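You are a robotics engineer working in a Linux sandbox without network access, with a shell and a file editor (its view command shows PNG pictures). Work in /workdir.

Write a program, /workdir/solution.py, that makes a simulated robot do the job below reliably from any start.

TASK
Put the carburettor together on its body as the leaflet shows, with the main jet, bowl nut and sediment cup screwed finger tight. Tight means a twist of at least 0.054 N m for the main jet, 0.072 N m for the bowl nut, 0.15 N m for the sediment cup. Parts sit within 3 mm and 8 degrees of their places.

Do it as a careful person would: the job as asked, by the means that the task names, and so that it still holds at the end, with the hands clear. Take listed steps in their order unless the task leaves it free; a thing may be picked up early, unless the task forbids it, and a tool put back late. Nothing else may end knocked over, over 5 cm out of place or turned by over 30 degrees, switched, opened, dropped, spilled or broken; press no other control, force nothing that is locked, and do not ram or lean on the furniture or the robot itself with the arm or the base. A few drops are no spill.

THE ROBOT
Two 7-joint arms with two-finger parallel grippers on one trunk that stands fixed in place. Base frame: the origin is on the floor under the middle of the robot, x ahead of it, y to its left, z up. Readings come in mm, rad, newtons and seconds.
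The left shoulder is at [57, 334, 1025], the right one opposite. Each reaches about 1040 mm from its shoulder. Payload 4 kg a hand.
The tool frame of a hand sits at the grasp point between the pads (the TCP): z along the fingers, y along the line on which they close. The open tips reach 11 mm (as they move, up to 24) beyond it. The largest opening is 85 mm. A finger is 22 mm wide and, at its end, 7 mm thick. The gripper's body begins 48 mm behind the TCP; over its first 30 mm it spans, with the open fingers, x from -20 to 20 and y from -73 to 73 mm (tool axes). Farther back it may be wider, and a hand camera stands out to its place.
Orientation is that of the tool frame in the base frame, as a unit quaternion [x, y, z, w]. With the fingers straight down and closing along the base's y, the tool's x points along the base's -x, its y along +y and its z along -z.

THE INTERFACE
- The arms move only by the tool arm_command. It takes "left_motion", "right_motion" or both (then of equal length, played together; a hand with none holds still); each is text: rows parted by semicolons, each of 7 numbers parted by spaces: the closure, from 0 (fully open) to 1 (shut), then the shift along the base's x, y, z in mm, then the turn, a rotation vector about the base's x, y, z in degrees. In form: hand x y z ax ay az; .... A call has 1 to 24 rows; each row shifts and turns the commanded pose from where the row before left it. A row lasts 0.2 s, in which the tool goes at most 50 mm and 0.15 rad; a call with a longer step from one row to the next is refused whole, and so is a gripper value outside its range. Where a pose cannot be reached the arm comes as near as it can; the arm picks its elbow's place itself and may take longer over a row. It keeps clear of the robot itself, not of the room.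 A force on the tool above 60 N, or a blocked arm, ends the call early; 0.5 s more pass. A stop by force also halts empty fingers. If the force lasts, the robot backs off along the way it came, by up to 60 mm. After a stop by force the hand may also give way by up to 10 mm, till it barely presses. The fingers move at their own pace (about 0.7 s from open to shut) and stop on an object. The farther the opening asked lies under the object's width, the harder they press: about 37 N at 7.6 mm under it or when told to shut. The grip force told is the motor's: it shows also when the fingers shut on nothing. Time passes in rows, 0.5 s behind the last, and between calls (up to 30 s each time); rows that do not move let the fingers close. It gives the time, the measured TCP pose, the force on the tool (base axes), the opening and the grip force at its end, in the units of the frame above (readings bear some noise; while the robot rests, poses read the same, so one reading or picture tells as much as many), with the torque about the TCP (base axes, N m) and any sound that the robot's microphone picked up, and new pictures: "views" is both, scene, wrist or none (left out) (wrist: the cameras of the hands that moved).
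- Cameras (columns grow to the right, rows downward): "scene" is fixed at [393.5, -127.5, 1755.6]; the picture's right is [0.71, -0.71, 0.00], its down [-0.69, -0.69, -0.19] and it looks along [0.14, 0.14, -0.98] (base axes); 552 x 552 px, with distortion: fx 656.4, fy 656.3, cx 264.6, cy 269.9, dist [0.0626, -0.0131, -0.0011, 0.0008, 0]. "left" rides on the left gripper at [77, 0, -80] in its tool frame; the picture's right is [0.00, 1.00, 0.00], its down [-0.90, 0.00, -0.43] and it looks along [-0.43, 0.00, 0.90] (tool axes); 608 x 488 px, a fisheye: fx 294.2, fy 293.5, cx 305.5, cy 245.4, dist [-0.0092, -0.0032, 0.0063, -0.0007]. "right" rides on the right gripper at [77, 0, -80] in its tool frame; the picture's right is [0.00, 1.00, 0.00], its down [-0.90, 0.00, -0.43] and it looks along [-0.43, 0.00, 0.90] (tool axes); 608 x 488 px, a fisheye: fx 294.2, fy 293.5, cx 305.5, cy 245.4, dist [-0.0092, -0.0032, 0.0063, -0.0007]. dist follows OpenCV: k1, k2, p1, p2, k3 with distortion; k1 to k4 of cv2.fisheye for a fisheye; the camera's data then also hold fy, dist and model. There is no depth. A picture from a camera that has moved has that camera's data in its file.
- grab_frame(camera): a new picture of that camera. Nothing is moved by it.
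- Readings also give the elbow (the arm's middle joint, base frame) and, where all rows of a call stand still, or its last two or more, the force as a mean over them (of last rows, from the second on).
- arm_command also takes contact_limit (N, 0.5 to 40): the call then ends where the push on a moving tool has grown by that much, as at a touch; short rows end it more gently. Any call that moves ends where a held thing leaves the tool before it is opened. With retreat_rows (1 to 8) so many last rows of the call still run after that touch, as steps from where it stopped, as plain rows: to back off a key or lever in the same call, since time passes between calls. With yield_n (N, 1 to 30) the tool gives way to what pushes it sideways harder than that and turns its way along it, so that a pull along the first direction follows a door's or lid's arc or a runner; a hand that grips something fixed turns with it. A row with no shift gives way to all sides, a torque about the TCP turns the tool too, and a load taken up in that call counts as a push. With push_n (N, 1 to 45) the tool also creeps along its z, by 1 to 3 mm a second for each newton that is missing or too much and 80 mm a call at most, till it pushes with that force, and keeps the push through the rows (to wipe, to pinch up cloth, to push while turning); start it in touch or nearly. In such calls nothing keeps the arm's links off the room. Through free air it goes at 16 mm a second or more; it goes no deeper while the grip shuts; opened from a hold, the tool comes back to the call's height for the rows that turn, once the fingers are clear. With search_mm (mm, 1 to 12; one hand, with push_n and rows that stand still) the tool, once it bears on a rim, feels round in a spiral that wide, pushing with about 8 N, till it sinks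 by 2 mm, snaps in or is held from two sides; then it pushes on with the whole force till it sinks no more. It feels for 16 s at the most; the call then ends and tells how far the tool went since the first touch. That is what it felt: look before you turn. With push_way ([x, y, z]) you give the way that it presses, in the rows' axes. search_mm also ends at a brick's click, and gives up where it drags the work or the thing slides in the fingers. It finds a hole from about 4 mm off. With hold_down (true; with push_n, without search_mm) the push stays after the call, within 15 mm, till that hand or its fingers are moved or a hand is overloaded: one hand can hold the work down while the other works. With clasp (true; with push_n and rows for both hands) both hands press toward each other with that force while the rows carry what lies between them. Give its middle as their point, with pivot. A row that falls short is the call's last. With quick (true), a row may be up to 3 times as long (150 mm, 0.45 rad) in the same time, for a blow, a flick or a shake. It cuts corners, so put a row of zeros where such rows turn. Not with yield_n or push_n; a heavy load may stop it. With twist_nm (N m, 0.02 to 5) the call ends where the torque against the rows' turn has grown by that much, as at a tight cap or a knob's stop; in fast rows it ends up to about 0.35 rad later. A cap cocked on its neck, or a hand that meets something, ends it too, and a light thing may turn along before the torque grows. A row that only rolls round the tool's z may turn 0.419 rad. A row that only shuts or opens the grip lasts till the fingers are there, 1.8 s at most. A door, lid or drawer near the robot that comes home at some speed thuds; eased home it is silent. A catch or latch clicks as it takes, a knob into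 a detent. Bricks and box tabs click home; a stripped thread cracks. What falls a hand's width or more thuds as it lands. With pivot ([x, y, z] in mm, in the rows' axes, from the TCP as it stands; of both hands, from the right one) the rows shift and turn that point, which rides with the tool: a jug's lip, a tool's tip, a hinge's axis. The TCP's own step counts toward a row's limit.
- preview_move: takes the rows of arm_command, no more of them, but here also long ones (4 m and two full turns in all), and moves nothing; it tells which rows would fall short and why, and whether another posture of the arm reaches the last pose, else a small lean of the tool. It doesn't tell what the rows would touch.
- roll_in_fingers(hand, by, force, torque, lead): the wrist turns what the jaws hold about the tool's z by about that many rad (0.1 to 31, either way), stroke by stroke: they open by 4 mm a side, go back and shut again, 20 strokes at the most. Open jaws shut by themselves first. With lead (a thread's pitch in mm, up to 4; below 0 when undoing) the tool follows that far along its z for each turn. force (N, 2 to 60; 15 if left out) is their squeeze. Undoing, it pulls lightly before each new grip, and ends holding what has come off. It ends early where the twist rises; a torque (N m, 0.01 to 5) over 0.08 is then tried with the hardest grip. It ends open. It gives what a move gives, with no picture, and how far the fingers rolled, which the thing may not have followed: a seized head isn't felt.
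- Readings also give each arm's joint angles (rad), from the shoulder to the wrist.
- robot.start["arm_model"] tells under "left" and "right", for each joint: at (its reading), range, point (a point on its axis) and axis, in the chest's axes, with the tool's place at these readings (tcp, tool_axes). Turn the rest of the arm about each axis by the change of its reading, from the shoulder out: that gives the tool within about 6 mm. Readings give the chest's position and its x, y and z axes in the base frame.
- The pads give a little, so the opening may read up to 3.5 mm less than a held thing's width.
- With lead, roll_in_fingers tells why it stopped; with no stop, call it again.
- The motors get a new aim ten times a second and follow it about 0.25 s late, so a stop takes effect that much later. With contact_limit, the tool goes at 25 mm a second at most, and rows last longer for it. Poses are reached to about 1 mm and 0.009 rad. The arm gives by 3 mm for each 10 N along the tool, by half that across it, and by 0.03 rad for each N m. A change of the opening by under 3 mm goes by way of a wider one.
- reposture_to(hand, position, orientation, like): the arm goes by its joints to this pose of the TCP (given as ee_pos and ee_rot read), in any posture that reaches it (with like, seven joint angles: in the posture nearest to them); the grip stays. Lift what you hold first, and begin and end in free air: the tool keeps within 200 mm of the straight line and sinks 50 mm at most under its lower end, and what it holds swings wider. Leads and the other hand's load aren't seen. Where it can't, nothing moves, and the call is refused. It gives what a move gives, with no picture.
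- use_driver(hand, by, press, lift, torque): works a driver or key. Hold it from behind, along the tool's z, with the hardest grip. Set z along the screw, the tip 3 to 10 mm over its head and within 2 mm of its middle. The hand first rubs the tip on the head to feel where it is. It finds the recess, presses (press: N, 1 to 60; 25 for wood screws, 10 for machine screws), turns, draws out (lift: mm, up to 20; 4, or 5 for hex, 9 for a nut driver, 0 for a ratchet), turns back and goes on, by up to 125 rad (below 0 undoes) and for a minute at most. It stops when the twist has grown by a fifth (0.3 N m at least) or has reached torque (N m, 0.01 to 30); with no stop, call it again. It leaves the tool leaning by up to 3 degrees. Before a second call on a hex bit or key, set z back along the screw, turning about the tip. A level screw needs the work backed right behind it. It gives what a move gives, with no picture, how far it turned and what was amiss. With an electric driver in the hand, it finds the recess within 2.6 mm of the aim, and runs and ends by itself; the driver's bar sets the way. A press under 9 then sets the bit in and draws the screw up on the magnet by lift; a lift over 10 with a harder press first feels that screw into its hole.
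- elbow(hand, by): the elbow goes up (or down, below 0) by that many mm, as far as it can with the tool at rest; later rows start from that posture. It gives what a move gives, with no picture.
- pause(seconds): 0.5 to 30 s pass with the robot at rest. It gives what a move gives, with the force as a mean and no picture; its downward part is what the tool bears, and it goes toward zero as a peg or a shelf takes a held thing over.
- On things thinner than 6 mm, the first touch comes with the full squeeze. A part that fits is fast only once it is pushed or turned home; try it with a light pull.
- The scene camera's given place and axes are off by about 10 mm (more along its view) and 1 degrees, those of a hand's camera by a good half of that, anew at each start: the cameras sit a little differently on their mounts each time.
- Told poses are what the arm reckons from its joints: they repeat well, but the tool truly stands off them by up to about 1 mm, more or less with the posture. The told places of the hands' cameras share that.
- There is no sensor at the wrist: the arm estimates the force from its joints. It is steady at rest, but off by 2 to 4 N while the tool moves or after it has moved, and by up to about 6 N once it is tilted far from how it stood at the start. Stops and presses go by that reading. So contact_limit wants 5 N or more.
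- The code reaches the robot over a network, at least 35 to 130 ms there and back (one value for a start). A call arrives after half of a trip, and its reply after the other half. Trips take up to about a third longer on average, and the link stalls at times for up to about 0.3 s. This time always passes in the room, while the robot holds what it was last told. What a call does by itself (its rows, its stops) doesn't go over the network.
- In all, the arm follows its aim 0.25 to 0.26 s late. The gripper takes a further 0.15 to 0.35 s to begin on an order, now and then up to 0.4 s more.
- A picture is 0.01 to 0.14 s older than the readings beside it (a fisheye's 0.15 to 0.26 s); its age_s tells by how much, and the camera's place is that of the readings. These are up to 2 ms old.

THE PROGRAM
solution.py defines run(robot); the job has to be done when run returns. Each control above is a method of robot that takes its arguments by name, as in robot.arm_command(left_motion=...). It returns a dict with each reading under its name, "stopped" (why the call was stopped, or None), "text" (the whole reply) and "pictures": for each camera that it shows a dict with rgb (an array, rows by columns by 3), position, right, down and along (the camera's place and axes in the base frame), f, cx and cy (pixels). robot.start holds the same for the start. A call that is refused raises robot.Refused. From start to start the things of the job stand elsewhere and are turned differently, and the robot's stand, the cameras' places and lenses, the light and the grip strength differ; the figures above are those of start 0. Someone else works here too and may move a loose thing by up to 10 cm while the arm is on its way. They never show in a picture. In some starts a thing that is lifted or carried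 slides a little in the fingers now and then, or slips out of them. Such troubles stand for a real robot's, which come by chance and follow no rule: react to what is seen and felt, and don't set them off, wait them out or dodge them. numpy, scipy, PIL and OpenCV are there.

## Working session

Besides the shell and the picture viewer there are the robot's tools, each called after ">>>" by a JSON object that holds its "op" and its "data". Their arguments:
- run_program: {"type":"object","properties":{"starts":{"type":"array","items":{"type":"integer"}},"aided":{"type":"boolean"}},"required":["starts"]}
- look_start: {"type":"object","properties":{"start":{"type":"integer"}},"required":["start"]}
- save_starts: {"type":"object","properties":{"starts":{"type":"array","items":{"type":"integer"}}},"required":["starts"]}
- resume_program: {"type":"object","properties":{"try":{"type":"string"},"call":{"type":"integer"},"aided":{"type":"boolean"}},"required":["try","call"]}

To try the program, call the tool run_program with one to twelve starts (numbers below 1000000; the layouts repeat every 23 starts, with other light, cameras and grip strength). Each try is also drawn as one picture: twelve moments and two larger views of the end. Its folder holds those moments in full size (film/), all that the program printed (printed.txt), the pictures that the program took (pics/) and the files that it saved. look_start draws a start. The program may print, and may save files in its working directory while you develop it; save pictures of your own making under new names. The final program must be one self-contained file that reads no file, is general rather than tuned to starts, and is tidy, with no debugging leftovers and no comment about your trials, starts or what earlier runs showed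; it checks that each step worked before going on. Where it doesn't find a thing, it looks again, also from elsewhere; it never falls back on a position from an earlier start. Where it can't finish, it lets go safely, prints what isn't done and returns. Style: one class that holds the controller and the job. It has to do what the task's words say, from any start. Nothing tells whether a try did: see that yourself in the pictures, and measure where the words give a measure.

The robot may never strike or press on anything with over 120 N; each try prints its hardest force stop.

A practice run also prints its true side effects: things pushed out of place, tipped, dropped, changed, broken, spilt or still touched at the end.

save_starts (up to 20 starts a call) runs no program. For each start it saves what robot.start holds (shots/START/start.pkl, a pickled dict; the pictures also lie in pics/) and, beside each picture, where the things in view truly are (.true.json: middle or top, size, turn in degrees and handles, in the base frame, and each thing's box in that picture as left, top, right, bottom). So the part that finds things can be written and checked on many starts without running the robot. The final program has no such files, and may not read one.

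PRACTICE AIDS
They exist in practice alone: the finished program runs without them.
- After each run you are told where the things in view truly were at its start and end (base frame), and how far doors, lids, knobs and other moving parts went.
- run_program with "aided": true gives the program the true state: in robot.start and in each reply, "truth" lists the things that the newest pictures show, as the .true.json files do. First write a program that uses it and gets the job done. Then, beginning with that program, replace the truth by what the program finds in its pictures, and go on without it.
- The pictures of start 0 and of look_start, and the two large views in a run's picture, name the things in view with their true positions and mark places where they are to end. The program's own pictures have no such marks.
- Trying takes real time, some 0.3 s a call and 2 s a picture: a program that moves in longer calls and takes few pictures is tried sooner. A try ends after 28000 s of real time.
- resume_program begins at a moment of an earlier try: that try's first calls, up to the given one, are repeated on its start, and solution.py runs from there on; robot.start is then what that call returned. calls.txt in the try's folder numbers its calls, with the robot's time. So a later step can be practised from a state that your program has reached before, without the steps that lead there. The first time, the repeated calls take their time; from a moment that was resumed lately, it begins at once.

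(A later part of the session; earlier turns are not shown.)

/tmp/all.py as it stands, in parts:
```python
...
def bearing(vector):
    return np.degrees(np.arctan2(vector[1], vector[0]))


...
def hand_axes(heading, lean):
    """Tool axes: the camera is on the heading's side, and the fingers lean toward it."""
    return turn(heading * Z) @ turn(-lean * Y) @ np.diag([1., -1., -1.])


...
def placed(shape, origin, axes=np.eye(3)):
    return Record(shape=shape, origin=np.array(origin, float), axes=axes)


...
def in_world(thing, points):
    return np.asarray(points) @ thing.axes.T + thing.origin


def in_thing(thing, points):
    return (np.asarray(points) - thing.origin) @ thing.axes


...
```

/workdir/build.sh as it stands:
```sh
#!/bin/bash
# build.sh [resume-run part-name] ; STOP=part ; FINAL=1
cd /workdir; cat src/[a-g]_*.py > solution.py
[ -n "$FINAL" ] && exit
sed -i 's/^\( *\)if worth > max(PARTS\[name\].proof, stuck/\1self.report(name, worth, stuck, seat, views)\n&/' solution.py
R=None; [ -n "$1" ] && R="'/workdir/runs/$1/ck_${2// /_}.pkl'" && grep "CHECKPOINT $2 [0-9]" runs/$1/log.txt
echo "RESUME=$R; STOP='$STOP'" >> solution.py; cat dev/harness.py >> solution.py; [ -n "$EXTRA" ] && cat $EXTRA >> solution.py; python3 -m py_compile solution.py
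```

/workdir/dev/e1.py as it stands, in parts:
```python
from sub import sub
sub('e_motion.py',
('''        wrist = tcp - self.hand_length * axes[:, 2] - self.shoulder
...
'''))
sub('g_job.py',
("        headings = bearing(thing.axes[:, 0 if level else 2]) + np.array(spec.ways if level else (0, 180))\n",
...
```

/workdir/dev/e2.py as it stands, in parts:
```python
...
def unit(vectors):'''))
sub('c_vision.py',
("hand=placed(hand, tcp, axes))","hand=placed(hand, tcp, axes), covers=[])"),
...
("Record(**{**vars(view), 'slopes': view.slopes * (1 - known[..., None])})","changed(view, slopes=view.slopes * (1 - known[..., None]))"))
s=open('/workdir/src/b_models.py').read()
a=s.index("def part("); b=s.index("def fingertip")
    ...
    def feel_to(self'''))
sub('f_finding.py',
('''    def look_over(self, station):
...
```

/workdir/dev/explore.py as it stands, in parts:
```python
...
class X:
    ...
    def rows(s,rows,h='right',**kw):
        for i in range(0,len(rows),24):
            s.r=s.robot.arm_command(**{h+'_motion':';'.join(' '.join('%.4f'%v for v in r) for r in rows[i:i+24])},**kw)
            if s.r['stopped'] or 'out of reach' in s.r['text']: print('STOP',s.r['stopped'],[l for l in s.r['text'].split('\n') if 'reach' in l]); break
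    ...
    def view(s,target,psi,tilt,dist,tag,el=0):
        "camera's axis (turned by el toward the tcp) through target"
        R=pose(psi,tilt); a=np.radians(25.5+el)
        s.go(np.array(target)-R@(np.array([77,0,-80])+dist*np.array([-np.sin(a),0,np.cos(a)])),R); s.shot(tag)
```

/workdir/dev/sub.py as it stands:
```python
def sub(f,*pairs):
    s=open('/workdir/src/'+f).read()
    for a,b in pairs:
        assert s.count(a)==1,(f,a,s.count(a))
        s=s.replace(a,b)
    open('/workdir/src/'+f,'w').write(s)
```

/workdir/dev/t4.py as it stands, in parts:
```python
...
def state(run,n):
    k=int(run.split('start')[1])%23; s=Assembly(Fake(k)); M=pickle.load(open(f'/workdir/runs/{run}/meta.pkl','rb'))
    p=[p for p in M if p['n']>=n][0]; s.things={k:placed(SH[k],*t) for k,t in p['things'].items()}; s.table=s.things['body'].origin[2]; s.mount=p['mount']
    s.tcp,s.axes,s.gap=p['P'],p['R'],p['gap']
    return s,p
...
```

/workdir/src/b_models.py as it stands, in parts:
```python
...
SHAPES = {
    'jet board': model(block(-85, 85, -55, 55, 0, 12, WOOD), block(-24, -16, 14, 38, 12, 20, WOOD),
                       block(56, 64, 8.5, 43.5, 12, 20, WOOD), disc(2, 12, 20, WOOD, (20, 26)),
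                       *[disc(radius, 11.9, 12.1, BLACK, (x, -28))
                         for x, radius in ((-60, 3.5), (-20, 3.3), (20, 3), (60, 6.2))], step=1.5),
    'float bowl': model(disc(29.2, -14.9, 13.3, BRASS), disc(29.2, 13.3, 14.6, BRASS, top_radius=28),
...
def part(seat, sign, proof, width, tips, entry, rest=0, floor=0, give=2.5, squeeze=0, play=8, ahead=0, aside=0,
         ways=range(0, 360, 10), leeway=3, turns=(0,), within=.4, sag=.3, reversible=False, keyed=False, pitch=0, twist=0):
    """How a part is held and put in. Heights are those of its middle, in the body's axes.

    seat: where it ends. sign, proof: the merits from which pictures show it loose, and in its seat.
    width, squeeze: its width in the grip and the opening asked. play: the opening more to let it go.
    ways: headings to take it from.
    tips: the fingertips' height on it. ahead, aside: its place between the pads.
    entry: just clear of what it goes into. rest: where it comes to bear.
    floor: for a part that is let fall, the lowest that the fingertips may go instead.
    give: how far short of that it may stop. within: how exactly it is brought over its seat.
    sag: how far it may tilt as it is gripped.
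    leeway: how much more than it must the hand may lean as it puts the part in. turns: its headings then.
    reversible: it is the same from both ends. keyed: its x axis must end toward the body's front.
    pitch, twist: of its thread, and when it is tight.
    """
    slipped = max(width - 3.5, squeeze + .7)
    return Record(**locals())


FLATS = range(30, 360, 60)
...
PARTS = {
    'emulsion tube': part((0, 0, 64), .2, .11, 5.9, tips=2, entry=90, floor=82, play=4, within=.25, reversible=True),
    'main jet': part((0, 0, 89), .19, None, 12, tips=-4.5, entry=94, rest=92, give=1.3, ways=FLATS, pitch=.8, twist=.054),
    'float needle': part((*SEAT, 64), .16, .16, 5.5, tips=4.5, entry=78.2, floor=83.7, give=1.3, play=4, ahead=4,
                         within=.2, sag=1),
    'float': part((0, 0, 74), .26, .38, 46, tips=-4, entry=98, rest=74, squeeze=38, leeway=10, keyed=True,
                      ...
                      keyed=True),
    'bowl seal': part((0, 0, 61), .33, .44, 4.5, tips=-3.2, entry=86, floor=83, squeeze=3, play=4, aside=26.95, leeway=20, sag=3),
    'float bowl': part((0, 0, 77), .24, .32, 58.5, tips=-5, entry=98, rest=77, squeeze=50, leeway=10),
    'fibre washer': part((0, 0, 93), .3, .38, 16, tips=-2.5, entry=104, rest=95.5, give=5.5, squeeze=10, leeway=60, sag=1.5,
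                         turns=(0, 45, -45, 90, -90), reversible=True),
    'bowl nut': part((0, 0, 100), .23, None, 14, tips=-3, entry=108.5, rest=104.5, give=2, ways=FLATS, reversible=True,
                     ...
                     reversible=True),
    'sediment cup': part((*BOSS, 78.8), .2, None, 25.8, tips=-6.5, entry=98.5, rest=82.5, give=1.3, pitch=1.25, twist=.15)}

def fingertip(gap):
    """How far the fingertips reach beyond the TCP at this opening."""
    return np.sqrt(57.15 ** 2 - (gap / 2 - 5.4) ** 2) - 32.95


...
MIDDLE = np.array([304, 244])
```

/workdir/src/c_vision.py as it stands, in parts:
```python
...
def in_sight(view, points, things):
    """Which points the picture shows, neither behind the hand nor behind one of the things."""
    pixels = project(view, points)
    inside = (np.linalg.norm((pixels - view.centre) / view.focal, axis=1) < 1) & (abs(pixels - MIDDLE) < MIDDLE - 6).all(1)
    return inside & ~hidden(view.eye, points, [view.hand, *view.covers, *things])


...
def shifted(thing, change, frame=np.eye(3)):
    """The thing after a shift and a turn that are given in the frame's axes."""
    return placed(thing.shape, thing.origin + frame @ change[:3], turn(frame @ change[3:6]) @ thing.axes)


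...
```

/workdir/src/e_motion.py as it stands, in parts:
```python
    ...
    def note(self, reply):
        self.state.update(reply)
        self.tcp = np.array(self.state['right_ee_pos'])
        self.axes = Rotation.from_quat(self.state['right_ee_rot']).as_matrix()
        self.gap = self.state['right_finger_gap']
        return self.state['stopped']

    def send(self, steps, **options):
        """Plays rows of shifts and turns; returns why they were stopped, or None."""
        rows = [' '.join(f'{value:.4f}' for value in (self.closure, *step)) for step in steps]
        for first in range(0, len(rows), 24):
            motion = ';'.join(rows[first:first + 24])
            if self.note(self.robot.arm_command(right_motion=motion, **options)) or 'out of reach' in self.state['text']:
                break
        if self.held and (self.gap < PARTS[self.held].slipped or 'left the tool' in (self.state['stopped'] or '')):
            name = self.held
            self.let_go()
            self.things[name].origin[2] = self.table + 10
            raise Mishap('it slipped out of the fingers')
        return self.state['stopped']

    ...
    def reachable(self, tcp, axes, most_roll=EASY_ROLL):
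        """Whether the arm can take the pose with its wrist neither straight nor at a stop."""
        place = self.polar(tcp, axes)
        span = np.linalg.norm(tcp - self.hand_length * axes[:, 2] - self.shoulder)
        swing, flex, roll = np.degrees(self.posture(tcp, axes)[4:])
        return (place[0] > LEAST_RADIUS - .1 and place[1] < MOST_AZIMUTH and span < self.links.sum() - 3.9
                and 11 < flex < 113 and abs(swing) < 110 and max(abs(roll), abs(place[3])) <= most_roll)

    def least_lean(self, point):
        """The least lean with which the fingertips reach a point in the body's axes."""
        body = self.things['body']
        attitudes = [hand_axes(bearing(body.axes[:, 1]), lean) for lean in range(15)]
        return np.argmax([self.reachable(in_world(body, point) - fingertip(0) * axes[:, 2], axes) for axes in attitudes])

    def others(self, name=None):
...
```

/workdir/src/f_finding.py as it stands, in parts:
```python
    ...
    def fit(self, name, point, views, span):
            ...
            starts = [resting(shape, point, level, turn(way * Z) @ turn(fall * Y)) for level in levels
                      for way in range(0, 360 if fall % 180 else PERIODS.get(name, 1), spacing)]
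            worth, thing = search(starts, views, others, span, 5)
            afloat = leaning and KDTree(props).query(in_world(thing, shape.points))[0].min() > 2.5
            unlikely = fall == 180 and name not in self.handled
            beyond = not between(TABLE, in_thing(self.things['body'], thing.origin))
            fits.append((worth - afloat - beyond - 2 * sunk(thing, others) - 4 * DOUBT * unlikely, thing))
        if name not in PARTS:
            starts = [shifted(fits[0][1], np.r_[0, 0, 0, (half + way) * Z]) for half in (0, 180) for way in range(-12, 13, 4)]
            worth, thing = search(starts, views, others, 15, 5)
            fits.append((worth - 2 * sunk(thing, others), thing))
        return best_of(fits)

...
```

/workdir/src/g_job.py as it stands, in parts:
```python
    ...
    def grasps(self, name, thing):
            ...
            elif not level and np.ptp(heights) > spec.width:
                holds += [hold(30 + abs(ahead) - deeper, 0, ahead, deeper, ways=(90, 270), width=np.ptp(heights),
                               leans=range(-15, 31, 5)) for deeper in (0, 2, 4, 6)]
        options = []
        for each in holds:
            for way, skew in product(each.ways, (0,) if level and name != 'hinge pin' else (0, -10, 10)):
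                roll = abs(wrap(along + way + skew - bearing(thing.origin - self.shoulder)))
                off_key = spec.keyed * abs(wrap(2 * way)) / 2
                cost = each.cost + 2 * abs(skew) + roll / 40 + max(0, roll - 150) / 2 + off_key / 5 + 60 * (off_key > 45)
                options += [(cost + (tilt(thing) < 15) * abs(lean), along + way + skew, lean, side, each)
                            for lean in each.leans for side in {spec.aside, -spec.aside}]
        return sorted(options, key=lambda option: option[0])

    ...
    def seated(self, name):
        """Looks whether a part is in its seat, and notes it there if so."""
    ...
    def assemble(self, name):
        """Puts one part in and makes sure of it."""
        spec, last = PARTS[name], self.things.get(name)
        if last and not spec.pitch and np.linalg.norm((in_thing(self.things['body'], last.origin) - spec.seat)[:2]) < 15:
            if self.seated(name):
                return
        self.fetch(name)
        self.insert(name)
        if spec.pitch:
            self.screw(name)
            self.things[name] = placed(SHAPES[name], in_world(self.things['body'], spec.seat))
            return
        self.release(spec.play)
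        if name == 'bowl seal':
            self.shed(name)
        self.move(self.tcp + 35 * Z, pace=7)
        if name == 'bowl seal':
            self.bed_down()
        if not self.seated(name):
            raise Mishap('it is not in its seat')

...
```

```bash
cd /workdir/dev; cat > e.py <<'E'
from sub import sub
sub('b_models.py',
("""         ways=range(0, 360, 10), leeway=3, turns=(0,), within=.4, sag=.3, reversible=False, keyed=False, pitch=0, twist=0):""",
"""         ways=range(0, 360, 10), leeway=3, turns=(0,), within=.4, sag=.3, reversible=False, keyed=False,
         pitch=0, twist=0):"""),
("""give=1.3, ways=FLATS, pitch=.8, twist=.054),""","""give=1.3, ways=FLATS,
                     pitch=.8, twist=.054),"""),
("""aside=26.95, leeway=20, sag=3),""","""aside=26.95,
                      leeway=20, sag=3),"""),
("""squeeze=10, leeway=60, sag=1.5,
                         turns=""","""squeeze=10, leeway=60,
                         sag=1.5, turns="""),
("""give=1.3, pitch=1.25, twist=.15)}""","""give=1.3,
                         pitch=1.25, twist=.15)}"""))
sub('c_vision.py',("""    inside = (np.linalg.norm((pixels - view.centre) / view.focal, axis=1) < 1) & (abs(pixels - MIDDLE) < MIDDLE - 6).all(1)
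""","""    inside = np.linalg.norm((pixels - view.centre) / view.focal, axis=1) < 1
    inside &= (abs(pixels - MIDDLE) < MIDDLE - 6).all(1)
"""))
sub('e_motion.py',("""            motion = ';'.join(rows[first:first + 24])
            if self.note(self.robot.arm_command(right_motion=motion, **options)) or 'out of reach' in self.state['text']:
""","""            reply = self.robot.arm_command(right_motion=';'.join(rows[first:first + 24]), **options)
            if self.note(reply) or 'out of reach' in reply['text']:
"""),
("""        attitudes = [hand_axes(bearing(body.axes[:, 1]), lean) for lean in range(15)]
        return np.argmax([self.reachable(in_world(body, point) - fingertip(0) * axes[:, 2], axes) for axes in attitudes])
""","""        tips, attitudes = in_world(body, point), [hand_axes(bearing(body.axes[:, 1]), lean) for lean in range(15)]
        return np.argmax([self.reachable(tips - fingertip(0) * axes[:, 2], axes) for axes in attitudes])
"""))
sub('f_finding.py',("""            starts = [shifted(fits[0][1], np.r_[0, 0, 0, (half + way) * Z]) for half in (0, 180) for way in range(-12, 13, 4)]
""","""            starts = [shifted(fits[0][1], np.r_[0, 0, 0, (half + way) * Z])
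                      for half in (0, 180) for way in range(-12, 13, 4)]
"""))
sub('g_job.py',("""                cost = each.cost + 2 * abs(skew) + roll / 40 + max(0, roll - 150) / 2 + off_key / 5 + 60 * (off_key > 45)
""","""                cost = (each.cost + 2 * abs(skew) + roll / 40 + max(0, roll - 150) / 2
                        + off_key / 5 + 60 * (off_key > 45))
"""),
("""        spec, last = PARTS[name], self.things.get(name)
        if last and not spec.pitch and np.linalg.norm((in_thing(self.things['body'], last.origin) - spec.seat)[:2]) < 15:
            if self.seated(name):
                return
""","""        spec, body, last = PARTS[name], self.things['body'], self.things.get(name)
        over_seat = last and np.linalg.norm((in_thing(body, last.origin) - spec.seat)[:2]) < 15
        if over_seat and not spec.pitch and self.seated(name):
            return
"""),("placed(SHAPES[name], in_world(self.things['body'], spec.seat))\n            return","placed(SHAPES[name], in_world(body, spec.seat))\n            return"))
E
python3 e.py; cd ..;  awk 'length>120{print FILENAME": "FNR": "length": "$0}' src/*.py; STOP="bowl seal" ./build.sh 046_start71 "float"
```

```text
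CHECKPOINT float 172 cpu 129 real 1023
```

>>> {"op": "resume_program", "data": {"try": "046_start71", "call": 172}}

```text
start 71: the program ran to its end; ended at 603 s after 123 calls; force stops 0; side effects: none; picture: runs/063_start71/film.png
truly, at the start (base frame, mm): emulsion tube middle [569.0, 44.0, 750.0], turned 132.0 degrees; float needle middle [530.0, 32.0, 750.0], turned -11.0 degrees; float middle [525.0, 306.0, 748.0], turned 19.0 degrees; hinge pin middle [540.0, -13.0, 755.0], turned -33.0 degrees; bowl seal middle [672.0, -112.0, 759.0], turned -9.0 degrees; float bowl middle [798.0, -39.0, 755.0], turned -50.0 degrees; fibre washer middle [517.0, 195.0, 761.0], turned -43.0 degrees; fuel strainer middle [423.0, 77.0, 751.0], turned 133.0 degrees; cup seal middle [576.0, 141.0, 761.0], turned -43.0 degrees; main jet middle [582.0, -37.0, 754.0], turned 112.0 degrees; bowl nut middle [597.0, 205.0, 745.0], turned -173.0 degrees; sediment cup middle [777.0, -161.0, 756.0], turned -169.0 degrees; seal board middle [672.0, -112.0, 749.0], turned -9.0 degrees; notched rest middle [539.0, -13.0, 747.0], turned -33.0 degrees; jet board middle [514.0, 162.0, 750.0], turned -43.0 degrees
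truly, at the end (base frame, mm): float middle [678.0, 36.0, 814.0], turned -44.0 degrees; hinge pin middle [665.0, 21.0, 819.0], turned -45.0 degrees; bowl seal middle [672.0, -112.0, 759.0], turned -9.0 degrees; float bowl middle [798.0, -39.0, 755.0], turned -50.0 degrees; fibre washer middle [517.0, 195.0, 761.0], turned -43.0 degrees; fuel strainer middle [423.0, 77.0, 751.0], turned 133.0 degrees; cup seal middle [576.0, 141.0, 761.0], turned -43.0 degrees; main jet middle [679.0, 35.0, 829.0], turned 136.0 degrees; bowl nut middle [597.0, 205.0, 745.0], turned -173.0 degrees; sediment cup middle [777.0, -161.0, 756.0], turned -169.0 degrees; seal board middle [672.0, -112.0, 749.0], turned -9.0 degrees; notched rest middle [539.0, -13.0, 747.0], turned -33.0 degrees; carburettor leaflet middle [823.0, 158.0, 873.0], turned -45.0 degrees; jet board middle [514.0, 162.0, 750.0], turned -43.0 degrees; door lever middle [357.0, 656.0, 1021.0], turned to -0.0 degrees (shut 0.0, open 40.0)
truly, parts that move: door lever turns from 0 (shut) to 40 (open) degrees: -0 at the start, -0 to -0 on the way, -0 at the end
```

```bash
cd /workdir; grep -v "^   #" runs/063_start71/log.txt | cut -c1-170 | head -70; ./build.sh
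```

```text
BEGIN 11:57:21
CHECKPOINT float 172 cpu 1 real 0
> locate float
= fit 0.52 float at [525.03 305.58 747.46] tilt 0
= choose_grasp float cost 58 direct False (array([ 1.04,  0.  , 17.56]), array([169.,  15.]))
> pick float
float: it has been moved
> recover
> locate float
= fit 0.05 float at [517.07 297.28 747.46] tilt 0
> look_over
= fit 0.49 float at [595.5  278.7  747.47] tilt 0
= fit 0.57 float at [595.19 278.6  747.46] tilt 0
= choose_grasp float cost 150 direct False (array([ 1.96,  0.  , 17.8 ]), array([-92., -25.]))
> pick float
= see_grip [ 1.84  0.01 18.07] [-24.1   0.4] merit 0.44 float at [595.81 279.29 772.23] tilt 0
> set_down
> locate float
= fit 0.53 float at [371.36 127.66 747.52] tilt 0
= choose_grasp float cost 14 direct True (array([ 0.14, -0.  , 17.42]), array([158.,   2.]))
> pick float
= see_grip [-0.22 -0.01 17.27] [ 2.2 -0. ] merit 0.45 float at [371.24 128.87 772.03] tilt 0
> insert float
= see_grip [-0.27 -0.   17.27] [ 2.3 -0. ] merit 0.43 float at [678.32  34.58 859.33] tilt 0
= see_grip [-0.34  0.02 17.26] [ 2.3 -0. ] merit 0.49 float at [678.23  34.66 845.44] tilt 0
> seated float
SEAT float 0.50 stuck 0.49 (array([0.07, 0.54, 0.39]), 1) | true False
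CHECKPOINT hinge pin 258 cpu 28 real 210
> locate hinge pin
= fit 0.20 hinge pin at [538.47 -14.19 754.72] tilt 0
= choose_grasp hinge pin cost 1 direct True (array([ 5.  ,  0.  , 19.69]), array([-0.,  0.]))
> pick hinge pin
= see_grip [ 6.61  0.   19.08] [0. 0.] merit 0.44 hinge pin at [537.93 -12.31 780.32] tilt 0
> insert hinge pin
= see_grip [ 7.01  0.   19.08] [0. 0.] merit 0.40 hinge pin at [664.6   21.05 845.6 ] tilt 0
= see_grip [ 7.11  0.   19.08] [0. 0.] merit 0.42 hinge pin at [664.24  21.18 832.46] tilt 0
> seated hinge pin
SEAT hinge pin 0.21 stuck 0.21 (array([-0.06, -0.63,  4.02]), 5) | true False
CHECKPOINT bowl seal 295 cpu 31 real 276
END cpu 31 real 276
```

>>> {"op": "run_program", "data": {"starts": [93,97,99,100,102,104,106,109,110,111,113,114]}}

```text
start 93: the program ran to its end; ended at 1413 s after 669 calls; force stops 0; side effects: none; picture: runs/064_start93/film.png
truly, at the start (base frame, mm): emulsion tube middle [601.0, -49.0, 750.0], turned 122.0 degrees; float needle middle [568.0, -97.0, 750.0], turned 54.0 degrees; float middle [678.0, 240.0, 748.0], turned -143.0 degrees; hinge pin middle [667.0, -152.0, 755.0], turned -68.0 degrees; bowl seal middle [728.0, -239.0, 759.0], turned -36.0 degrees; float bowl middle [929.0, -261.0, 755.0], turned 102.0 degrees; fibre washer middle [545.0, 90.0, 761.0], turned -41.0 degrees; fuel strainer middle [663.0, 7.0, 751.0], turned 42.0 degrees; cup seal middle [605.0, 38.0, 761.0], turned -41.0 degrees; main jet middle [447.0, -14.0, 754.0], turned 110.0 degrees; bowl nut middle [502.0, -79.0, 745.0], turned 21.0 degrees; sediment cup middle [851.0, -319.0, 756.0], turned -124.0 degrees; notched rest middle [666.0, -152.0, 747.0], turned -68.0 degrees; seal board middle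 [728.0, -239.0, 749.0], turned -36.0 degrees; jet board middle [543.0, 58.0, 750.0], turned -41.0 degrees; door lever middle [392.0, 550.0, 1021.0], turned to -0.0 degrees (shut 0.0, open 40.0)
truly, at the end (base frame, mm): float middle [714.0, -71.0, 814.0], turned -45.0 degrees; bowl seal middle [714.0, -71.0, 801.0], turned 47.0 degrees; float bowl middle [714.0, -70.0, 817.0], turned 57.0 degrees; fibre washer middle [714.0, -70.0, 833.0], turned -49.0 degrees; fuel strainer middle [762.0, -119.0, 811.0], turned 97.0 degrees; cup seal middle [763.0, -119.0, 801.0], turned -26.0 degrees; main jet middle [714.0, -71.0, 829.0], turned 136.0 degrees; bowl nut middle [714.0, -71.0, 840.0], turned -144.0 degrees; sediment cup middle [762.0, -119.0, 819.0], turned 174.0 degrees; carburettor leaflet middle [914.0, -7.0, 873.0], turned -47.0 degrees; notched rest middle [666.0, -152.0, 747.0], turned -68.0 degrees; seal board middle [728.0, -239.0, 749.0], turned -36.0 degrees; door lever middle [392.0, 550.0, 1021.0], turned to -0.0 degrees (shut 0.0, open 40.0); jet board middle [543.0, 58.0, 750.0], turned -41.0 degrees; door middle [188.0, 754.0, 999.0], turned to 0.0 degrees (shut 0.0, open 100.0)
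truly, parts that move: door lever turns from 0 (shut) to 40 (open) degrees: -0 at the start, -0 to -0 on the way, -0 at the end; door turns from 0 (shut) to 100 (open) degrees: 0 at the start, 0 to 0 on the way, 0 at the end

start 97: the program ran to its end; ended at 1508 s after 709 calls; force stops 0; side effects: none; picture: runs/064_start97/film.png
truly, at the start (base frame, mm): emulsion tube middle [611.0, -93.0, 750.0], turned 70.0 degrees; float needle middle [414.0, 111.0, 750.0], turned -71.0 degrees; float middle [460.0, 229.0, 748.0], turned 60.0 degrees; hinge pin middle [626.0, -135.0, 755.0], turned -57.0 degrees; bowl seal middle [739.0, -271.0, 759.0], turned -70.0 degrees; float bowl middle [858.0, -344.0, 755.0], turned -154.0 degrees; fibre washer middle [505.0, 80.0, 761.0], turned -39.0 degrees; fuel strainer middle [658.0, -234.0, 751.0], turned -107.0 degrees; cup seal middle [568.0, 30.0, 761.0], turned -39.0 degrees; main jet middle [596.0, 214.0, 754.0], turned 57.0 degrees; bowl nut middle [726.0, -151.0, 745.0], turned 21.0 degrees; sediment cup middle [908.0, -228.0, 756.0], turned 20.0 degrees; notched rest middle [625.0, -136.0, 747.0], turned -57.0 degrees; jet board middle [505.0, 47.0, 750.0], turned -39.0 degrees; seal board middle [739.0, -271.0, 749.0], turned -70.0 degrees; carburettor leaflet middle [821.0, 61.0, 873.0], turned -49.0 degrees
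truly, at the end (base frame, mm): emulsion tube middle [679.0, -36.0, 804.0], turned 96.0 degrees; float middle [679.0, -35.0, 814.0], turned -45.0 degrees; bowl seal middle [679.0, -35.0, 801.0], turned 45.0 degrees; float bowl middle [679.0, -35.0, 817.0], turned 153.0 degrees; fibre washer middle [679.0, -35.0, 833.0], turned -49.0 degrees; fuel strainer middle [727.0, -83.0, 811.0], turned -73.0 degrees; cup seal middle [727.0, -84.0, 801.0], turned -26.0 degrees; main jet middle [679.0, -35.0, 829.0], turned -44.0 degrees; bowl nut middle [679.0, -35.0, 840.0], turned 88.0 degrees; sediment cup middle [727.0, -83.0, 819.0], turned -52.0 degrees; carburettor leaflet middle [821.0, 61.0, 873.0], turned -49.0 degrees; notched rest middle [625.0, -136.0, 747.0], turned -57.0 degrees; seal board middle [739.0, -271.0, 749.0], turned -70.0 degrees; jet board middle [505.0, 47.0, 750.0], turned -39.0 degrees

start 99: the program ran to its end; ended at 1357 s after 649 calls; force stops 0; side effects: none; picture: runs/064_start99/film.png
truly, at the start (base frame, mm): emulsion tube middle [318.0, -562.0, 750.0], turned -171.0 degrees; float needle middle [296.0, -590.0, 750.0], turned -152.0 degrees; float middle [215.0, -338.0, 748.0], turned -40.0 degrees; hinge pin middle [253.0, -452.0, 755.0], turned -63.0 degrees; bowl seal middle [299.0, -674.0, 759.0], turned -122.0 degrees; float bowl middle [369.0, -793.0, 755.0], turned 159.0 degrees; fibre washer middle [376.0, -285.0, 761.0], turned -90.0 degrees; fuel strainer middle [320.0, -510.0, 751.0], turned 162.0 degrees; cup seal middle [376.0, -365.0, 761.0], turned -90.0 degrees; main jet middle [429.0, -356.0, 754.0], turned -96.0 degrees; bowl nut middle [330.0, -445.0, 745.0], turned 110.0 degrees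; sediment cup middle [264.0, -512.0, 756.0], turned 36.0 degrees; door lever middle [616.0, 161.0, 1021.0], turned to -0.0 degrees (shut 0.0, open 40.0); carburettor leaflet middle [573.0, -444.0, 873.0], turned -93.0 degrees; jet board middle [350.0, -305.0, 750.0], turned -90.0 degrees; notched rest middle [253.0, -452.0, 747.0], turned -63.0 degrees
truly, at the end (base frame, mm): emulsion tube middle [405.0, -505.0, 804.0], turned -148.0 degrees; float needle middle [390.0, -505.0, 804.0], turned -102.0 degrees; float middle [406.0, -505.0, 814.0], turned -91.0 degrees; hinge pin middle [385.0, -505.0, 819.0], turned 90.0 degrees; bowl seal middle [405.0, -505.0, 801.0], turned -1.0 degrees; float bowl middle [405.0, -505.0, 817.0], turned -129.0 degrees; fibre washer middle [405.0, -505.0, 833.0], turned -94.0 degrees; fuel strainer middle [405.0, -573.0, 811.0], turned -158.0 degrees; cup seal middle [405.0, -573.0, 801.0], turned -77.0 degrees; main jet middle [405.0, -505.0, 829.0], turned -30.0 degrees; bowl nut middle [405.0, -505.0, 840.0], turned -166.0 degrees; sediment cup middle [405.0, -573.0, 819.0], turned 67.0 degrees; carburettor leaflet middle [573.0, -444.0, 873.0], turned -93.0 degrees; seal board middle [299.0, -674.0, 749.0], turned -122.0 degrees; notched rest middle [253.0, -452.0, 747.0], turned -63.0 degrees; jet board middle [350.0, -305.0, 750.0], turned -90.0 degrees
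truly, parts that move: door lever turns from 0 (shut) to 40 (open) degrees: -0 at the start, -0 to -0 on the way, -0 at the end; door turns from 0 (shut) to 100 (open) degrees: 0 at the start, 0 to 0 on the way, 0 at the end

start 100: the program ran to its end; ended at 1471 s after 639 calls; force stops 0; side effects: none; picture: runs/064_start100/film.png
truly, at the start (base frame, mm): emulsion tube middle [408.0, -367.0, 750.0], turned 164.0 degrees; float needle middle [283.0, -715.0, 750.0], turned -64.0 degrees; float middle [435.0, -437.0, 748.0], turned -93.0 degrees; hinge pin middle [293.0, -577.0, 755.0], turned -70.0 degrees; bowl seal middle [344.0, -812.0, 759.0], turned -98.0 degrees; float bowl middle [511.0, -880.0, 755.0], turned -126.0 degrees; fibre washer middle [356.0, -355.0, 761.0], turned -90.0 degrees; fuel strainer middle [474.0, -512.0, 751.0], turned -28.0 degrees; cup seal middle [356.0, -435.0, 761.0], turned -90.0 degrees; main jet middle [362.0, -531.0, 760.0], turned 67.0 degrees; bowl nut middle [230.0, -463.0, 745.0], turned 161.0 degrees; sediment cup middle [248.0, -629.0, 756.0], turned -10.0 degrees; door lever middle [616.0, 112.0, 1021.0], turned to -0.0 degrees (shut 0.0, open 40.0); carburettor leaflet middle [594.0, -570.0, 873.0], turned -90.0 degrees; jet board middle [330.0, -375.0, 750.0], turned -90.0 degrees; notched rest middle [292.0, -578.0, 747.0], turned -70.0 degrees
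truly, at the end (base frame, mm): emulsion tube middle [405.0, -555.0, 804.0], turned 170.0 degrees; float needle middle [390.0, -555.0, 804.0], turned -9.0 degrees; float middle [406.0, -555.0, 814.0], turned -91.0 degrees; hinge pin middle [385.0, -555.0, 819.0], turned -91.0 degrees; bowl seal middle [405.0, -555.0, 801.0], turned 2.0 degrees; float bowl middle [405.0, -555.0, 817.0], turned -77.0 degrees; fibre washer middle [405.0, -555.0, 833.0], turned -94.0 degrees; fuel strainer middle [405.0, -623.0, 811.0], turned 162.0 degrees; cup seal middle [405.0, -623.0, 801.0], turned -77.0 degrees; main jet middle [405.0, -555.0, 829.0], turned -30.0 degrees; bowl nut middle [405.0, -555.0, 840.0], turned 86.0 degrees; sediment cup middle [405.0, -623.0, 819.0], turned 35.0 degrees; carburettor leaflet middle [594.0, -570.0, 873.0], turned -90.0 degrees; notched rest middle [292.0, -577.0, 747.0], turned -70.0 degrees; seal board middle [344.0, -812.0, 749.0], turned -98.0 degrees; jet board middle [330.0, -375.0, 750.0], turned -90.0 degrees
truly, parts that move: door lever turns from 0 (shut) to 40 (open) degrees: -0 at the start, -0 to -0 on the way, -0 at the end; door turns from 0 (shut) to 100 (open) degrees: 0 at the start, 0 to 0 on the way, 0 at the end

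start 102: the program ran to its end; ended at 1462 s after 695 calls; force stops 0; side effects: none; picture: runs/064_start102/film.png
truly, at the start (base frame, mm): emulsion tube middle [511.0, 166.0, 750.0], turned -95.0 degrees; float needle middle [851.0, -111.0, 750.0], turned -92.0 degrees; float middle [560.0, 185.0, 748.0], turned -46.0 degrees; hinge pin middle [533.0, -109.0, 755.0], turned -84.0 degrees; bowl seal middle [636.0, -171.0, 759.0], turned -24.0 degrees; float bowl middle [930.0, -239.0, 755.0], turned -176.0 degrees; fibre washer middle [498.0, 100.0, 761.0], turned -47.0 degrees; fuel strainer middle [563.0, 86.0, 751.0], turned -58.0 degrees; cup seal middle [553.0, 41.0, 761.0], turned -47.0 degrees; main jet middle [378.0, 226.0, 754.0], turned 133.0 degrees; bowl nut middle [585.0, 231.0, 745.0], turned -156.0 degrees; sediment cup middle [812.0, -269.0, 756.0], turned 52.0 degrees; notched rest middle [533.0, -109.0, 747.0], turned -84.0 degrees; jet board middle [493.0, 67.0, 750.0], turned -47.0 degrees; seal board middle [636.0, -171.0, 749.0], turned -24.0 degrees; door lever middle [357.0, 585.0, 1021.0], turned to -0.0 degrees (shut 0.0, open 40.0)
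truly, at the end (base frame, mm): float middle [679.0, -35.0, 814.0], turned -45.0 degrees; bowl seal middle [678.0, -36.0, 801.0], turned 40.0 degrees; float bowl middle [679.0, -35.0, 817.0], turned 140.0 degrees; fibre washer middle [679.0, -35.0, 833.0], turned -42.0 degrees; fuel strainer middle [727.0, -83.0, 811.0], turned -52.0 degrees; cup seal middle [727.0, -84.0, 801.0], turned -33.0 degrees; main jet middle [679.0, -35.0, 829.0], turned 135.0 degrees; bowl nut middle [679.0, -35.0, 840.0], turned -22.0 degrees; sediment cup middle [727.0, -83.0, 819.0], turned -11.0 degrees; carburettor leaflet middle [823.0, 87.0, 873.0], turned -45.0 degrees; seal board middle [636.0, -171.0, 749.0], turned -24.0 degrees; notched rest middle [533.0, -109.0, 747.0], turned -84.0 degrees; door lever middle [357.0, 585.0, 1021.0], turned to -0.0 degrees (shut 0.0, open 40.0); jet board middle [493.0, 67.0, 750.0], turned -47.0 degrees
truly, parts that move: door lever turns from 0 (shut) to 40 (open) degrees: -0 at the start, -0 to -0 on the way, -0 at the end

start 104: the program ran to its end; ended at 1587 s after 731 calls; force stops 0; side effects: none; picture: runs/064_start104/film.png
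truly, at the start (base frame, mm): emulsion tube middle [401.0, -39.0, 750.0], turned -113.0 degrees; float needle middle [570.0, 40.0, 750.0], turned 80.0 degrees; float middle [547.0, 134.0, 748.0], turned -174.0 degrees; bowl seal middle [776.0, -238.0, 759.0], turned -40.0 degrees; float bowl middle [892.0, -325.0, 755.0], turned -118.0 degrees; fibre washer middle [488.0, 33.0, 761.0], turned -43.0 degrees; fuel strainer middle [827.0, -360.0, 751.0], turned 88.0 degrees; cup seal middle [547.0, -21.0, 761.0], turned -43.0 degrees; main jet middle [488.0, -120.0, 754.0], turned -155.0 degrees; bowl nut middle [695.0, -286.0, 745.0], turned 20.0 degrees; sediment cup middle [648.0, -225.0, 756.0], turned -144.0 degrees; jet board middle [485.0, 0.0, 750.0], turned -43.0 degrees; door lever middle [357.0, 514.0, 1021.0], turned to -0.0 degrees (shut 0.0, open 40.0); notched rest middle [594.0, -60.0, 747.0], turned -47.0 degrees
truly, at the end (base frame, mm): emulsion tube middle [679.0, -106.0, 804.0], turned -108.0 degrees; float middle [678.0, -106.0, 814.0], turned -44.0 degrees; bowl seal middle [678.0, -106.0, 801.0], turned 58.0 degrees; float bowl middle [679.0, -106.0, 817.0], turned -159.0 degrees; fibre washer middle [679.0, -106.0, 833.0], turned -49.0 degrees; fuel strainer middle [727.0, -154.0, 811.0], turned 133.0 degrees; cup seal middle [727.0, -154.0, 801.0], turned -26.0 degrees; main jet middle [679.0, -106.0, 829.0], turned -165.0 degrees; bowl nut middle [679.0, -106.0, 840.0], turned -85.0 degrees; sediment cup middle [727.0, -154.0, 819.0], turned -120.0 degrees; carburettor leaflet middle [851.0, -26.0, 873.0], turned -42.0 degrees; seal board middle [776.0, -238.0, 749.0], turned -40.0 degrees; door lever middle [357.0, 514.0, 1021.0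], turned to -0.0 degrees (shut 0.0, open 40.0); notched rest middle [594.0, -60.0, 747.0], turned -47.0 degrees; jet board middle [485.0, 0.0, 750.0], turned -43.0 degrees; door middle [153.0, 718.0, 999.0], turned to 0.0 degrees (shut 0.0, open 100.0)
truly, parts that move: door lever turns from 0 (shut) to 40 (open) degrees: -0 at the start, -0 to -0 on the way, -0 at the end; door turns from 0 (shut) to 100 (open) degrees: 0 at the start, 0 to 0 on the way, 0 at the end

start 106: the program ran to its end; ended at 1400 s after 658 calls; force stops 0; side effects: none; picture: runs/064_start106/film.png
truly, at the start (base frame, mm): emulsion tube middle [532.0, 168.0, 750.0], turned 159.0 degrees; float needle middle [370.0, 53.0, 750.0], turned 162.0 degrees; float middle [580.0, 133.0, 748.0], turned -49.0 degrees; hinge pin middle [580.0, -42.0, 755.0], turned -60.0 degrees; bowl seal middle [814.0, -193.0, 759.0], turned -25.0 degrees; float bowl middle [612.0, -130.0, 755.0], turned -72.0 degrees; fibre washer middle [487.0, 114.0, 761.0], turned -55.0 degrees; fuel strainer middle [640.0, 53.0, 751.0], turned -140.0 degrees; cup seal middle [533.0, 49.0, 761.0], turned -55.0 degrees; main jet middle [430.0, -31.0, 754.0], turned 70.0 degrees; bowl nut middle [318.0, 110.0, 745.0], turned -114.0 degrees; sediment cup middle [863.0, -318.0, 756.0], turned 96.0 degrees; jet board middle [477.0, 83.0, 750.0], turned -55.0 degrees; notched rest middle [579.0, -42.0, 747.0], turned -60.0 degrees; carburettor leaflet middle [820.0, 98.0, 873.0], turned -45.0 degrees
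truly, at the end (base frame, mm): float needle middle [668.0, -46.0, 804.0], turned 146.0 degrees; float middle [678.0, -35.0, 814.0], turned -45.0 degrees; bowl seal middle [678.0, -35.0, 801.0], turned 47.0 degrees; float bowl middle [679.0, -35.0, 817.0], turned -49.0 degrees; fibre washer middle [679.0, -36.0, 833.0], turned -51.0 degrees; fuel strainer middle [727.0, -83.0, 811.0], turned -123.0 degrees; cup seal middle [727.0, -83.0, 801.0], turned -44.0 degrees; main jet middle [679.0, -35.0, 829.0], turned 75.0 degrees; bowl nut middle [679.0, -35.0, 840.0], turned 51.0 degrees; sediment cup middle [727.0, -83.0, 819.0], turned 36.0 degrees; carburettor leaflet middle [820.0, 98.0, 873.0], turned -45.0 degrees; seal board middle [814.0, -193.0, 749.0], turned -25.0 degrees; notched rest middle [579.0, -42.0, 747.0], turned -60.0 degrees; jet board middle [477.0, 83.0, 750.0], turned -55.0 degrees

start 109: the program ran to its end; ended at 1402 s after 680 calls; force stops 0; side effects: none; picture: runs/064_start109/film.png
truly, at the start (base frame, mm): emulsion tube middle [555.0, 162.0, 750.0], turned -175.0 degrees; float needle middle [582.0, -10.0, 750.0], turned -146.0 degrees; float middle [645.0, -108.0, 748.0], turned -132.0 degrees; hinge pin middle [573.0, -78.0, 755.0], turned -60.0 degrees; bowl seal middle [678.0, -214.0, 759.0], turned -70.0 degrees; float bowl middle [772.0, -120.0, 755.0], turned 23.0 degrees; fibre washer middle [503.0, 100.0, 761.0], turned -45.0 degrees; fuel strainer middle [619.0, 12.0, 746.0], turned -135.0 degrees; cup seal middle [559.0, 43.0, 761.0], turned -45.0 degrees; main jet middle [420.0, -1.0, 754.0], turned 24.0 degrees; bowl nut middle [499.0, -48.0, 745.0], turned 52.0 degrees; sediment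 cup middle [966.0, -146.0, 756.0], turned 45.0 degrees; jet board middle [499.0, 67.0, 750.0], turned -45.0 degrees; notched rest middle [573.0, -79.0, 747.0], turned -60.0 degrees; seal board middle [678.0, -214.0, 749.0], turned -70.0 degrees; carburettor leaflet middle [821.0, 99.0, 873.0], turned -45.0 degrees
truly, at the end (base frame, mm): float needle middle [668.0, -46.0, 804.0], turned -123.0 degrees; float middle [679.0, -36.0, 814.0], turned -46.0 degrees; bowl seal middle [679.0, -35.0, 801.0], turned 35.0 degrees; float bowl middle [679.0, -35.0, 817.0], turned 86.0 degrees; fibre washer middle [678.0, -35.0, 833.0], turned -48.0 degrees; fuel strainer middle [727.0, -83.0, 811.0], turned -176.0 degrees; cup seal middle [727.0, -84.0, 801.0], turned -28.0 degrees; main jet middle [679.0, -35.0, 829.0], turned 15.0 degrees; bowl nut middle [679.0, -35.0, 840.0], turned -7.0 degrees; sediment cup middle [727.0, -83.0, 819.0], turned 143.0 degrees; carburettor leaflet middle [821.0, 99.0, 873.0], turned -45.0 degrees; seal board middle [678.0, -214.0, 749.0], turned -70.0 degrees; notched rest middle [573.0, -78.0, 747.0], turned -61.0 degrees; jet board middle [499.0, 67.0, 750.0], turned -45.0 degrees

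start 110: the program ran to its end; ended at 1442 s after 651 calls; force stops 0; side effects: none; picture: runs/064_start110/film.png
truly, at the start (base frame, mm): emulsion tube middle [425.0, -86.0, 750.0], turned 176.0 degrees; float needle middle [362.0, -418.0, 750.0], turned -148.0 degrees; float middle [370.0, -473.0, 748.0], turned 20.0 degrees; hinge pin middle [385.0, -357.0, 755.0], turned -82.0 degrees; bowl seal middle [386.0, -604.0, 759.0], turned -59.0 degrees; float bowl middle [530.0, -653.0, 755.0], turned -161.0 degrees; fibre washer middle [490.0, -183.0, 761.0], turned -86.0 degrees; fuel strainer middle [364.0, -168.0, 751.0], turned 28.0 degrees; cup seal middle [496.0, -263.0, 761.0], turned -86.0 degrees; main jet middle [476.0, -74.0, 754.0], turned 4.0 degrees; bowl nut middle [336.0, -264.0, 745.0], turned -138.0 degrees; sediment cup middle [556.0, -745.0, 756.0], turned 43.0 degrees; jet board middle [465.0, -205.0, 750.0], turned -86.0 degrees; carburettor leaflet middle [690.0, -409.0, 873.0], turned -90.0 degrees; notched rest middle [385.0, -357.0, 747.0], turned -82.0 degrees; seal board middle [386.0, -604.0, 749.0], turned -59.0 degrees
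truly, at the end (base frame, mm): float needle middle [489.0, -405.0, 804.0], turned -118.0 degrees; float middle [505.0, -405.0, 814.0], turned -90.0 degrees; hinge pin middle [485.0, -404.0, 819.0], turned -89.0 degrees; bowl seal middle [505.0, -405.0, 801.0], turned 3.0 degrees; float bowl middle [505.0, -405.0, 817.0], turned 144.0 degrees; fibre washer middle [506.0, -404.0, 833.0], turned -93.0 degrees; fuel strainer middle [505.0, -473.0, 811.0], turned 5.0 degrees; cup seal middle [505.0, -473.0, 801.0], turned -91.0 degrees; main jet middle [505.0, -405.0, 829.0], turned -30.0 degrees; bowl nut middle [505.0, -405.0, 840.0], turned 97.0 degrees; sediment cup middle [505.0, -473.0, 819.0], turned 61.0 degrees; carburettor leaflet middle [690.0, -409.0, 873.0], turned -90.0 degrees; notched rest middle [385.0, -357.0, 747.0], turned -82.0 degrees; seal board middle [386.0, -604.0, 749.0], turned -59.0 degrees; jet board middle [465.0, -205.0, 750.0], turned -86.0 degrees
truly, parts that move: door lever turns from 0 (shut) to 40 (open) degrees: -0 at the start, -0 to -0 on the way, -0 at the end

start 111: the program ran to its end; ended at 1422 s after 667 calls; force stops 0; side effects: none; picture: runs/064_start111/film.png
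truly, at the start (base frame, mm): emulsion tube middle [484.0, 152.0, 750.0], turned -166.0 degrees; float needle middle [573.0, -4.0, 750.0], turned 30.0 degrees; float middle [363.0, -197.0, 748.0], turned -80.0 degrees; hinge pin middle [351.0, -114.0, 755.0], turned -68.0 degrees; bowl seal middle [393.0, -374.0, 759.0], turned -86.0 degrees; float bowl middle [510.0, -352.0, 755.0], turned 19.0 degrees; fibre washer middle [461.0, 64.0, 761.0], turned -91.0 degrees; fuel strainer middle [546.0, -62.0, 751.0], turned 108.0 degrees; cup seal middle [460.0, -16.0, 761.0], turned -91.0 degrees; main jet middle [385.0, 210.0, 754.0], turned 121.0 degrees; bowl nut middle [426.0, -122.0, 745.0], turned 95.0 degrees; sediment cup middle [418.0, -483.0, 756.0], turned -14.0 degrees; notched rest middle [351.0, -114.0, 747.0], turned -68.0 degrees; carburettor leaflet middle [695.0, -171.0, 873.0], turned -91.0 degrees; jet board middle [434.0, 44.0, 750.0], turned -91.0 degrees; seal board middle [393.0, -374.0, 749.0], turned -86.0 degrees
truly, at the end (base frame, mm): float middle [505.0, -156.0, 814.0], turned -92.0 degrees; hinge pin middle [485.0, -155.0, 819.0], turned -91.0 degrees; bowl seal middle [505.0, -154.0, 801.0], turned -13.0 degrees; float bowl middle [504.0, -155.0, 817.0], turned 16.0 degrees; fibre washer middle [505.0, -154.0, 833.0], turned -95.0 degrees; fuel strainer middle [506.0, -223.0, 811.0], turned 79.0 degrees; cup seal middle [505.0, -223.0, 801.0], turned -108.0 degrees; main jet middle [505.0, -155.0, 829.0], turned 89.0 degrees; bowl nut middle [505.0, -155.0, 840.0], turned 124.0 degrees; sediment cup middle [505.0, -223.0, 819.0], turned -6.0 degrees; carburettor leaflet middle [695.0, -171.0, 873.0], turned -91.0 degrees; seal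 board middle [393.0, -374.0, 749.0], turned -86.0 degrees; notched rest middle [351.0, -114.0, 747.0], turned -68.0 degrees; jet board middle [434.0, 44.0, 750.0], turned -91.0 degrees
truly, parts that move: door lever turns from 0 (shut) to 40 (open) degrees: -0 at the start, -0 to -0 on the way, -0 at the end

start 113: the program ran to its end; ended at 1431 s after 660 calls; force stops 0; side effects: none; picture: runs/064_start113/film.png
truly, at the start (base frame, mm): emulsion tube middle [294.0, -342.0, 750.0], turned 100.0 degrees; float needle middle [336.0, -327.0, 743.0], turned -1.0 degrees; float middle [531.0, -211.0, 748.0], turned -91.0 degrees; hinge pin middle [315.0, -418.0, 755.0], turned -123.0 degrees; bowl seal middle [437.0, -631.0, 759.0], turned -108.0 degrees; float bowl middle [533.0, -741.0, 755.0], turned 116.0 degrees; fibre washer middle [430.0, -258.0, 761.0], turned -91.0 degrees; fuel strainer middle [522.0, -516.0, 751.0], turned -112.0 degrees; cup seal middle [428.0, -338.0, 761.0], turned -91.0 degrees; main jet middle [322.0, -261.0, 754.0], turned -133.0 degrees; bowl nut middle [319.0, -571.0, 745.0], turned -29.0 degrees; sediment cup middle [320.0, -777.0, 756.0], turned -145.0 degrees; light switch rocker middle [736.0, -150.0, 1243.0], turned to 7.0 degrees (shut -7.0, open 7.0); door lever middle [666.0, 211.0, 1021.0], turned to -0.0 degrees (shut 0.0, open 40.0); seal board middle [437.0, -631.0, 749.0], turned -108.0 degrees; carburettor leaflet middle [644.0, -470.0, 873.0], turned -90.0 degrees
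truly, at the end (base frame, mm): emulsion tube middle [455.0, -455.0, 804.0], turned 14.0 degrees; float needle middle [440.0, -455.0, 804.0], turned 101.0 degrees; float middle [455.0, -455.0, 814.0], turned -91.0 degrees; hinge pin middle [435.0, -455.0, 819.0], turned -90.0 degrees; bowl seal middle [455.0, -455.0, 801.0], turned -14.0 degrees; float bowl middle [454.0, -456.0, 817.0], turned 159.0 degrees; fibre washer middle [455.0, -455.0, 833.0], turned -93.0 degrees; fuel strainer middle [455.0, -523.0, 811.0], turned 58.0 degrees; cup seal middle [455.0, -523.0, 801.0], turned -90.0 degrees; main jet middle [455.0, -455.0, 829.0], turned -151.0 degrees; bowl nut middle [455.0, -455.0, 840.0], turned -102.0 degrees; sediment cup middle [455.0, -523.0, 819.0], turned -96.0 degrees; carburettor leaflet middle [644.0, -470.0, 873.0], turned -90.0 degrees; seal board middle [437.0, -631.0, 749.0], turned -108.0 degrees; notched rest middle [315.0, -418.0, 747.0], turned -123.0 degrees; jet board middle [403.0, -277.0, 750.0], turned -91.0 degrees
truly, parts that move: light switch rocker turns from -7 (shut) to 7 (open) degrees: 7 at the start, 7 to 7 on the way, 7 at the end; door lever turns from 0 (shut) to 40 (open) degrees: -0 at the start, -0 to -0 on the way, -0 at the end

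start 114: the program ran to its end; ended at 1366 s after 667 calls; force stops 0; side effects: none; picture: runs/064_start114/film.png
truly, at the start (base frame, mm): emulsion tube middle [395.0, 71.0, 750.0], turned 154.0 degrees; float needle middle [600.0, 18.0, 750.0], turned -93.0 degrees; float middle [804.0, -160.0, 748.0], turned -25.0 degrees; hinge pin middle [561.0, -47.0, 755.0], turned -45.0 degrees; bowl seal middle [658.0, -195.0, 759.0], turned -43.0 degrees; float bowl middle [849.0, -334.0, 755.0], turned -62.0 degrees; fibre washer middle [515.0, 114.0, 761.0], turned -45.0 degrees; fuel strainer middle [567.0, -99.0, 751.0], turned 68.0 degrees; cup seal middle [572.0, 57.0, 761.0], turned -45.0 degrees; main jet middle [528.0, -115.0, 754.0], turned 135.0 degrees; bowl nut middle [507.0, 280.0, 745.0], turned 175.0 degrees; sediment cup middle [781.0, -229.0, 756.0], turned 138.0 degrees; seal board middle [658.0, -195.0, 749.0], turned -43.0 degrees; notched rest middle [560.0, -47.0, 747.0], turned -45.0 degrees; jet board middle [511.0, 82.0, 750.0], turned -45.0 degrees; carburettor leaflet middle [737.0, 168.0, 873.0], turned -43.0 degrees
truly, at the end (base frame, mm): bowl seal middle [678.0, -36.0, 801.0], turned 47.0 degrees; float bowl middle [679.0, -35.0, 817.0], turned -101.0 degrees; fibre washer middle [679.0, -35.0, 833.0], turned -45.0 degrees; fuel strainer middle [727.0, -83.0, 811.0], turned 93.0 degrees; cup seal middle [727.0, -83.0, 801.0], turned -33.0 degrees; main jet middle [679.0, -35.0, 829.0], turned 136.0 degrees; bowl nut middle [679.0, -35.0, 840.0], turned -29.0 degrees; sediment cup middle [727.0, -83.0, 819.0], turned 163.0 degrees; seal board middle [658.0, -195.0, 749.0], turned -43.0 degrees;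 notched rest middle [560.0, -47.0, 747.0], turned -45.0 degrees; carburettor leaflet middle [737.0, 168.0, 873.0], turned -43.0 degrees; jet board middle [511.0, 82.0, 750.0], turned -45.0 degrees
```

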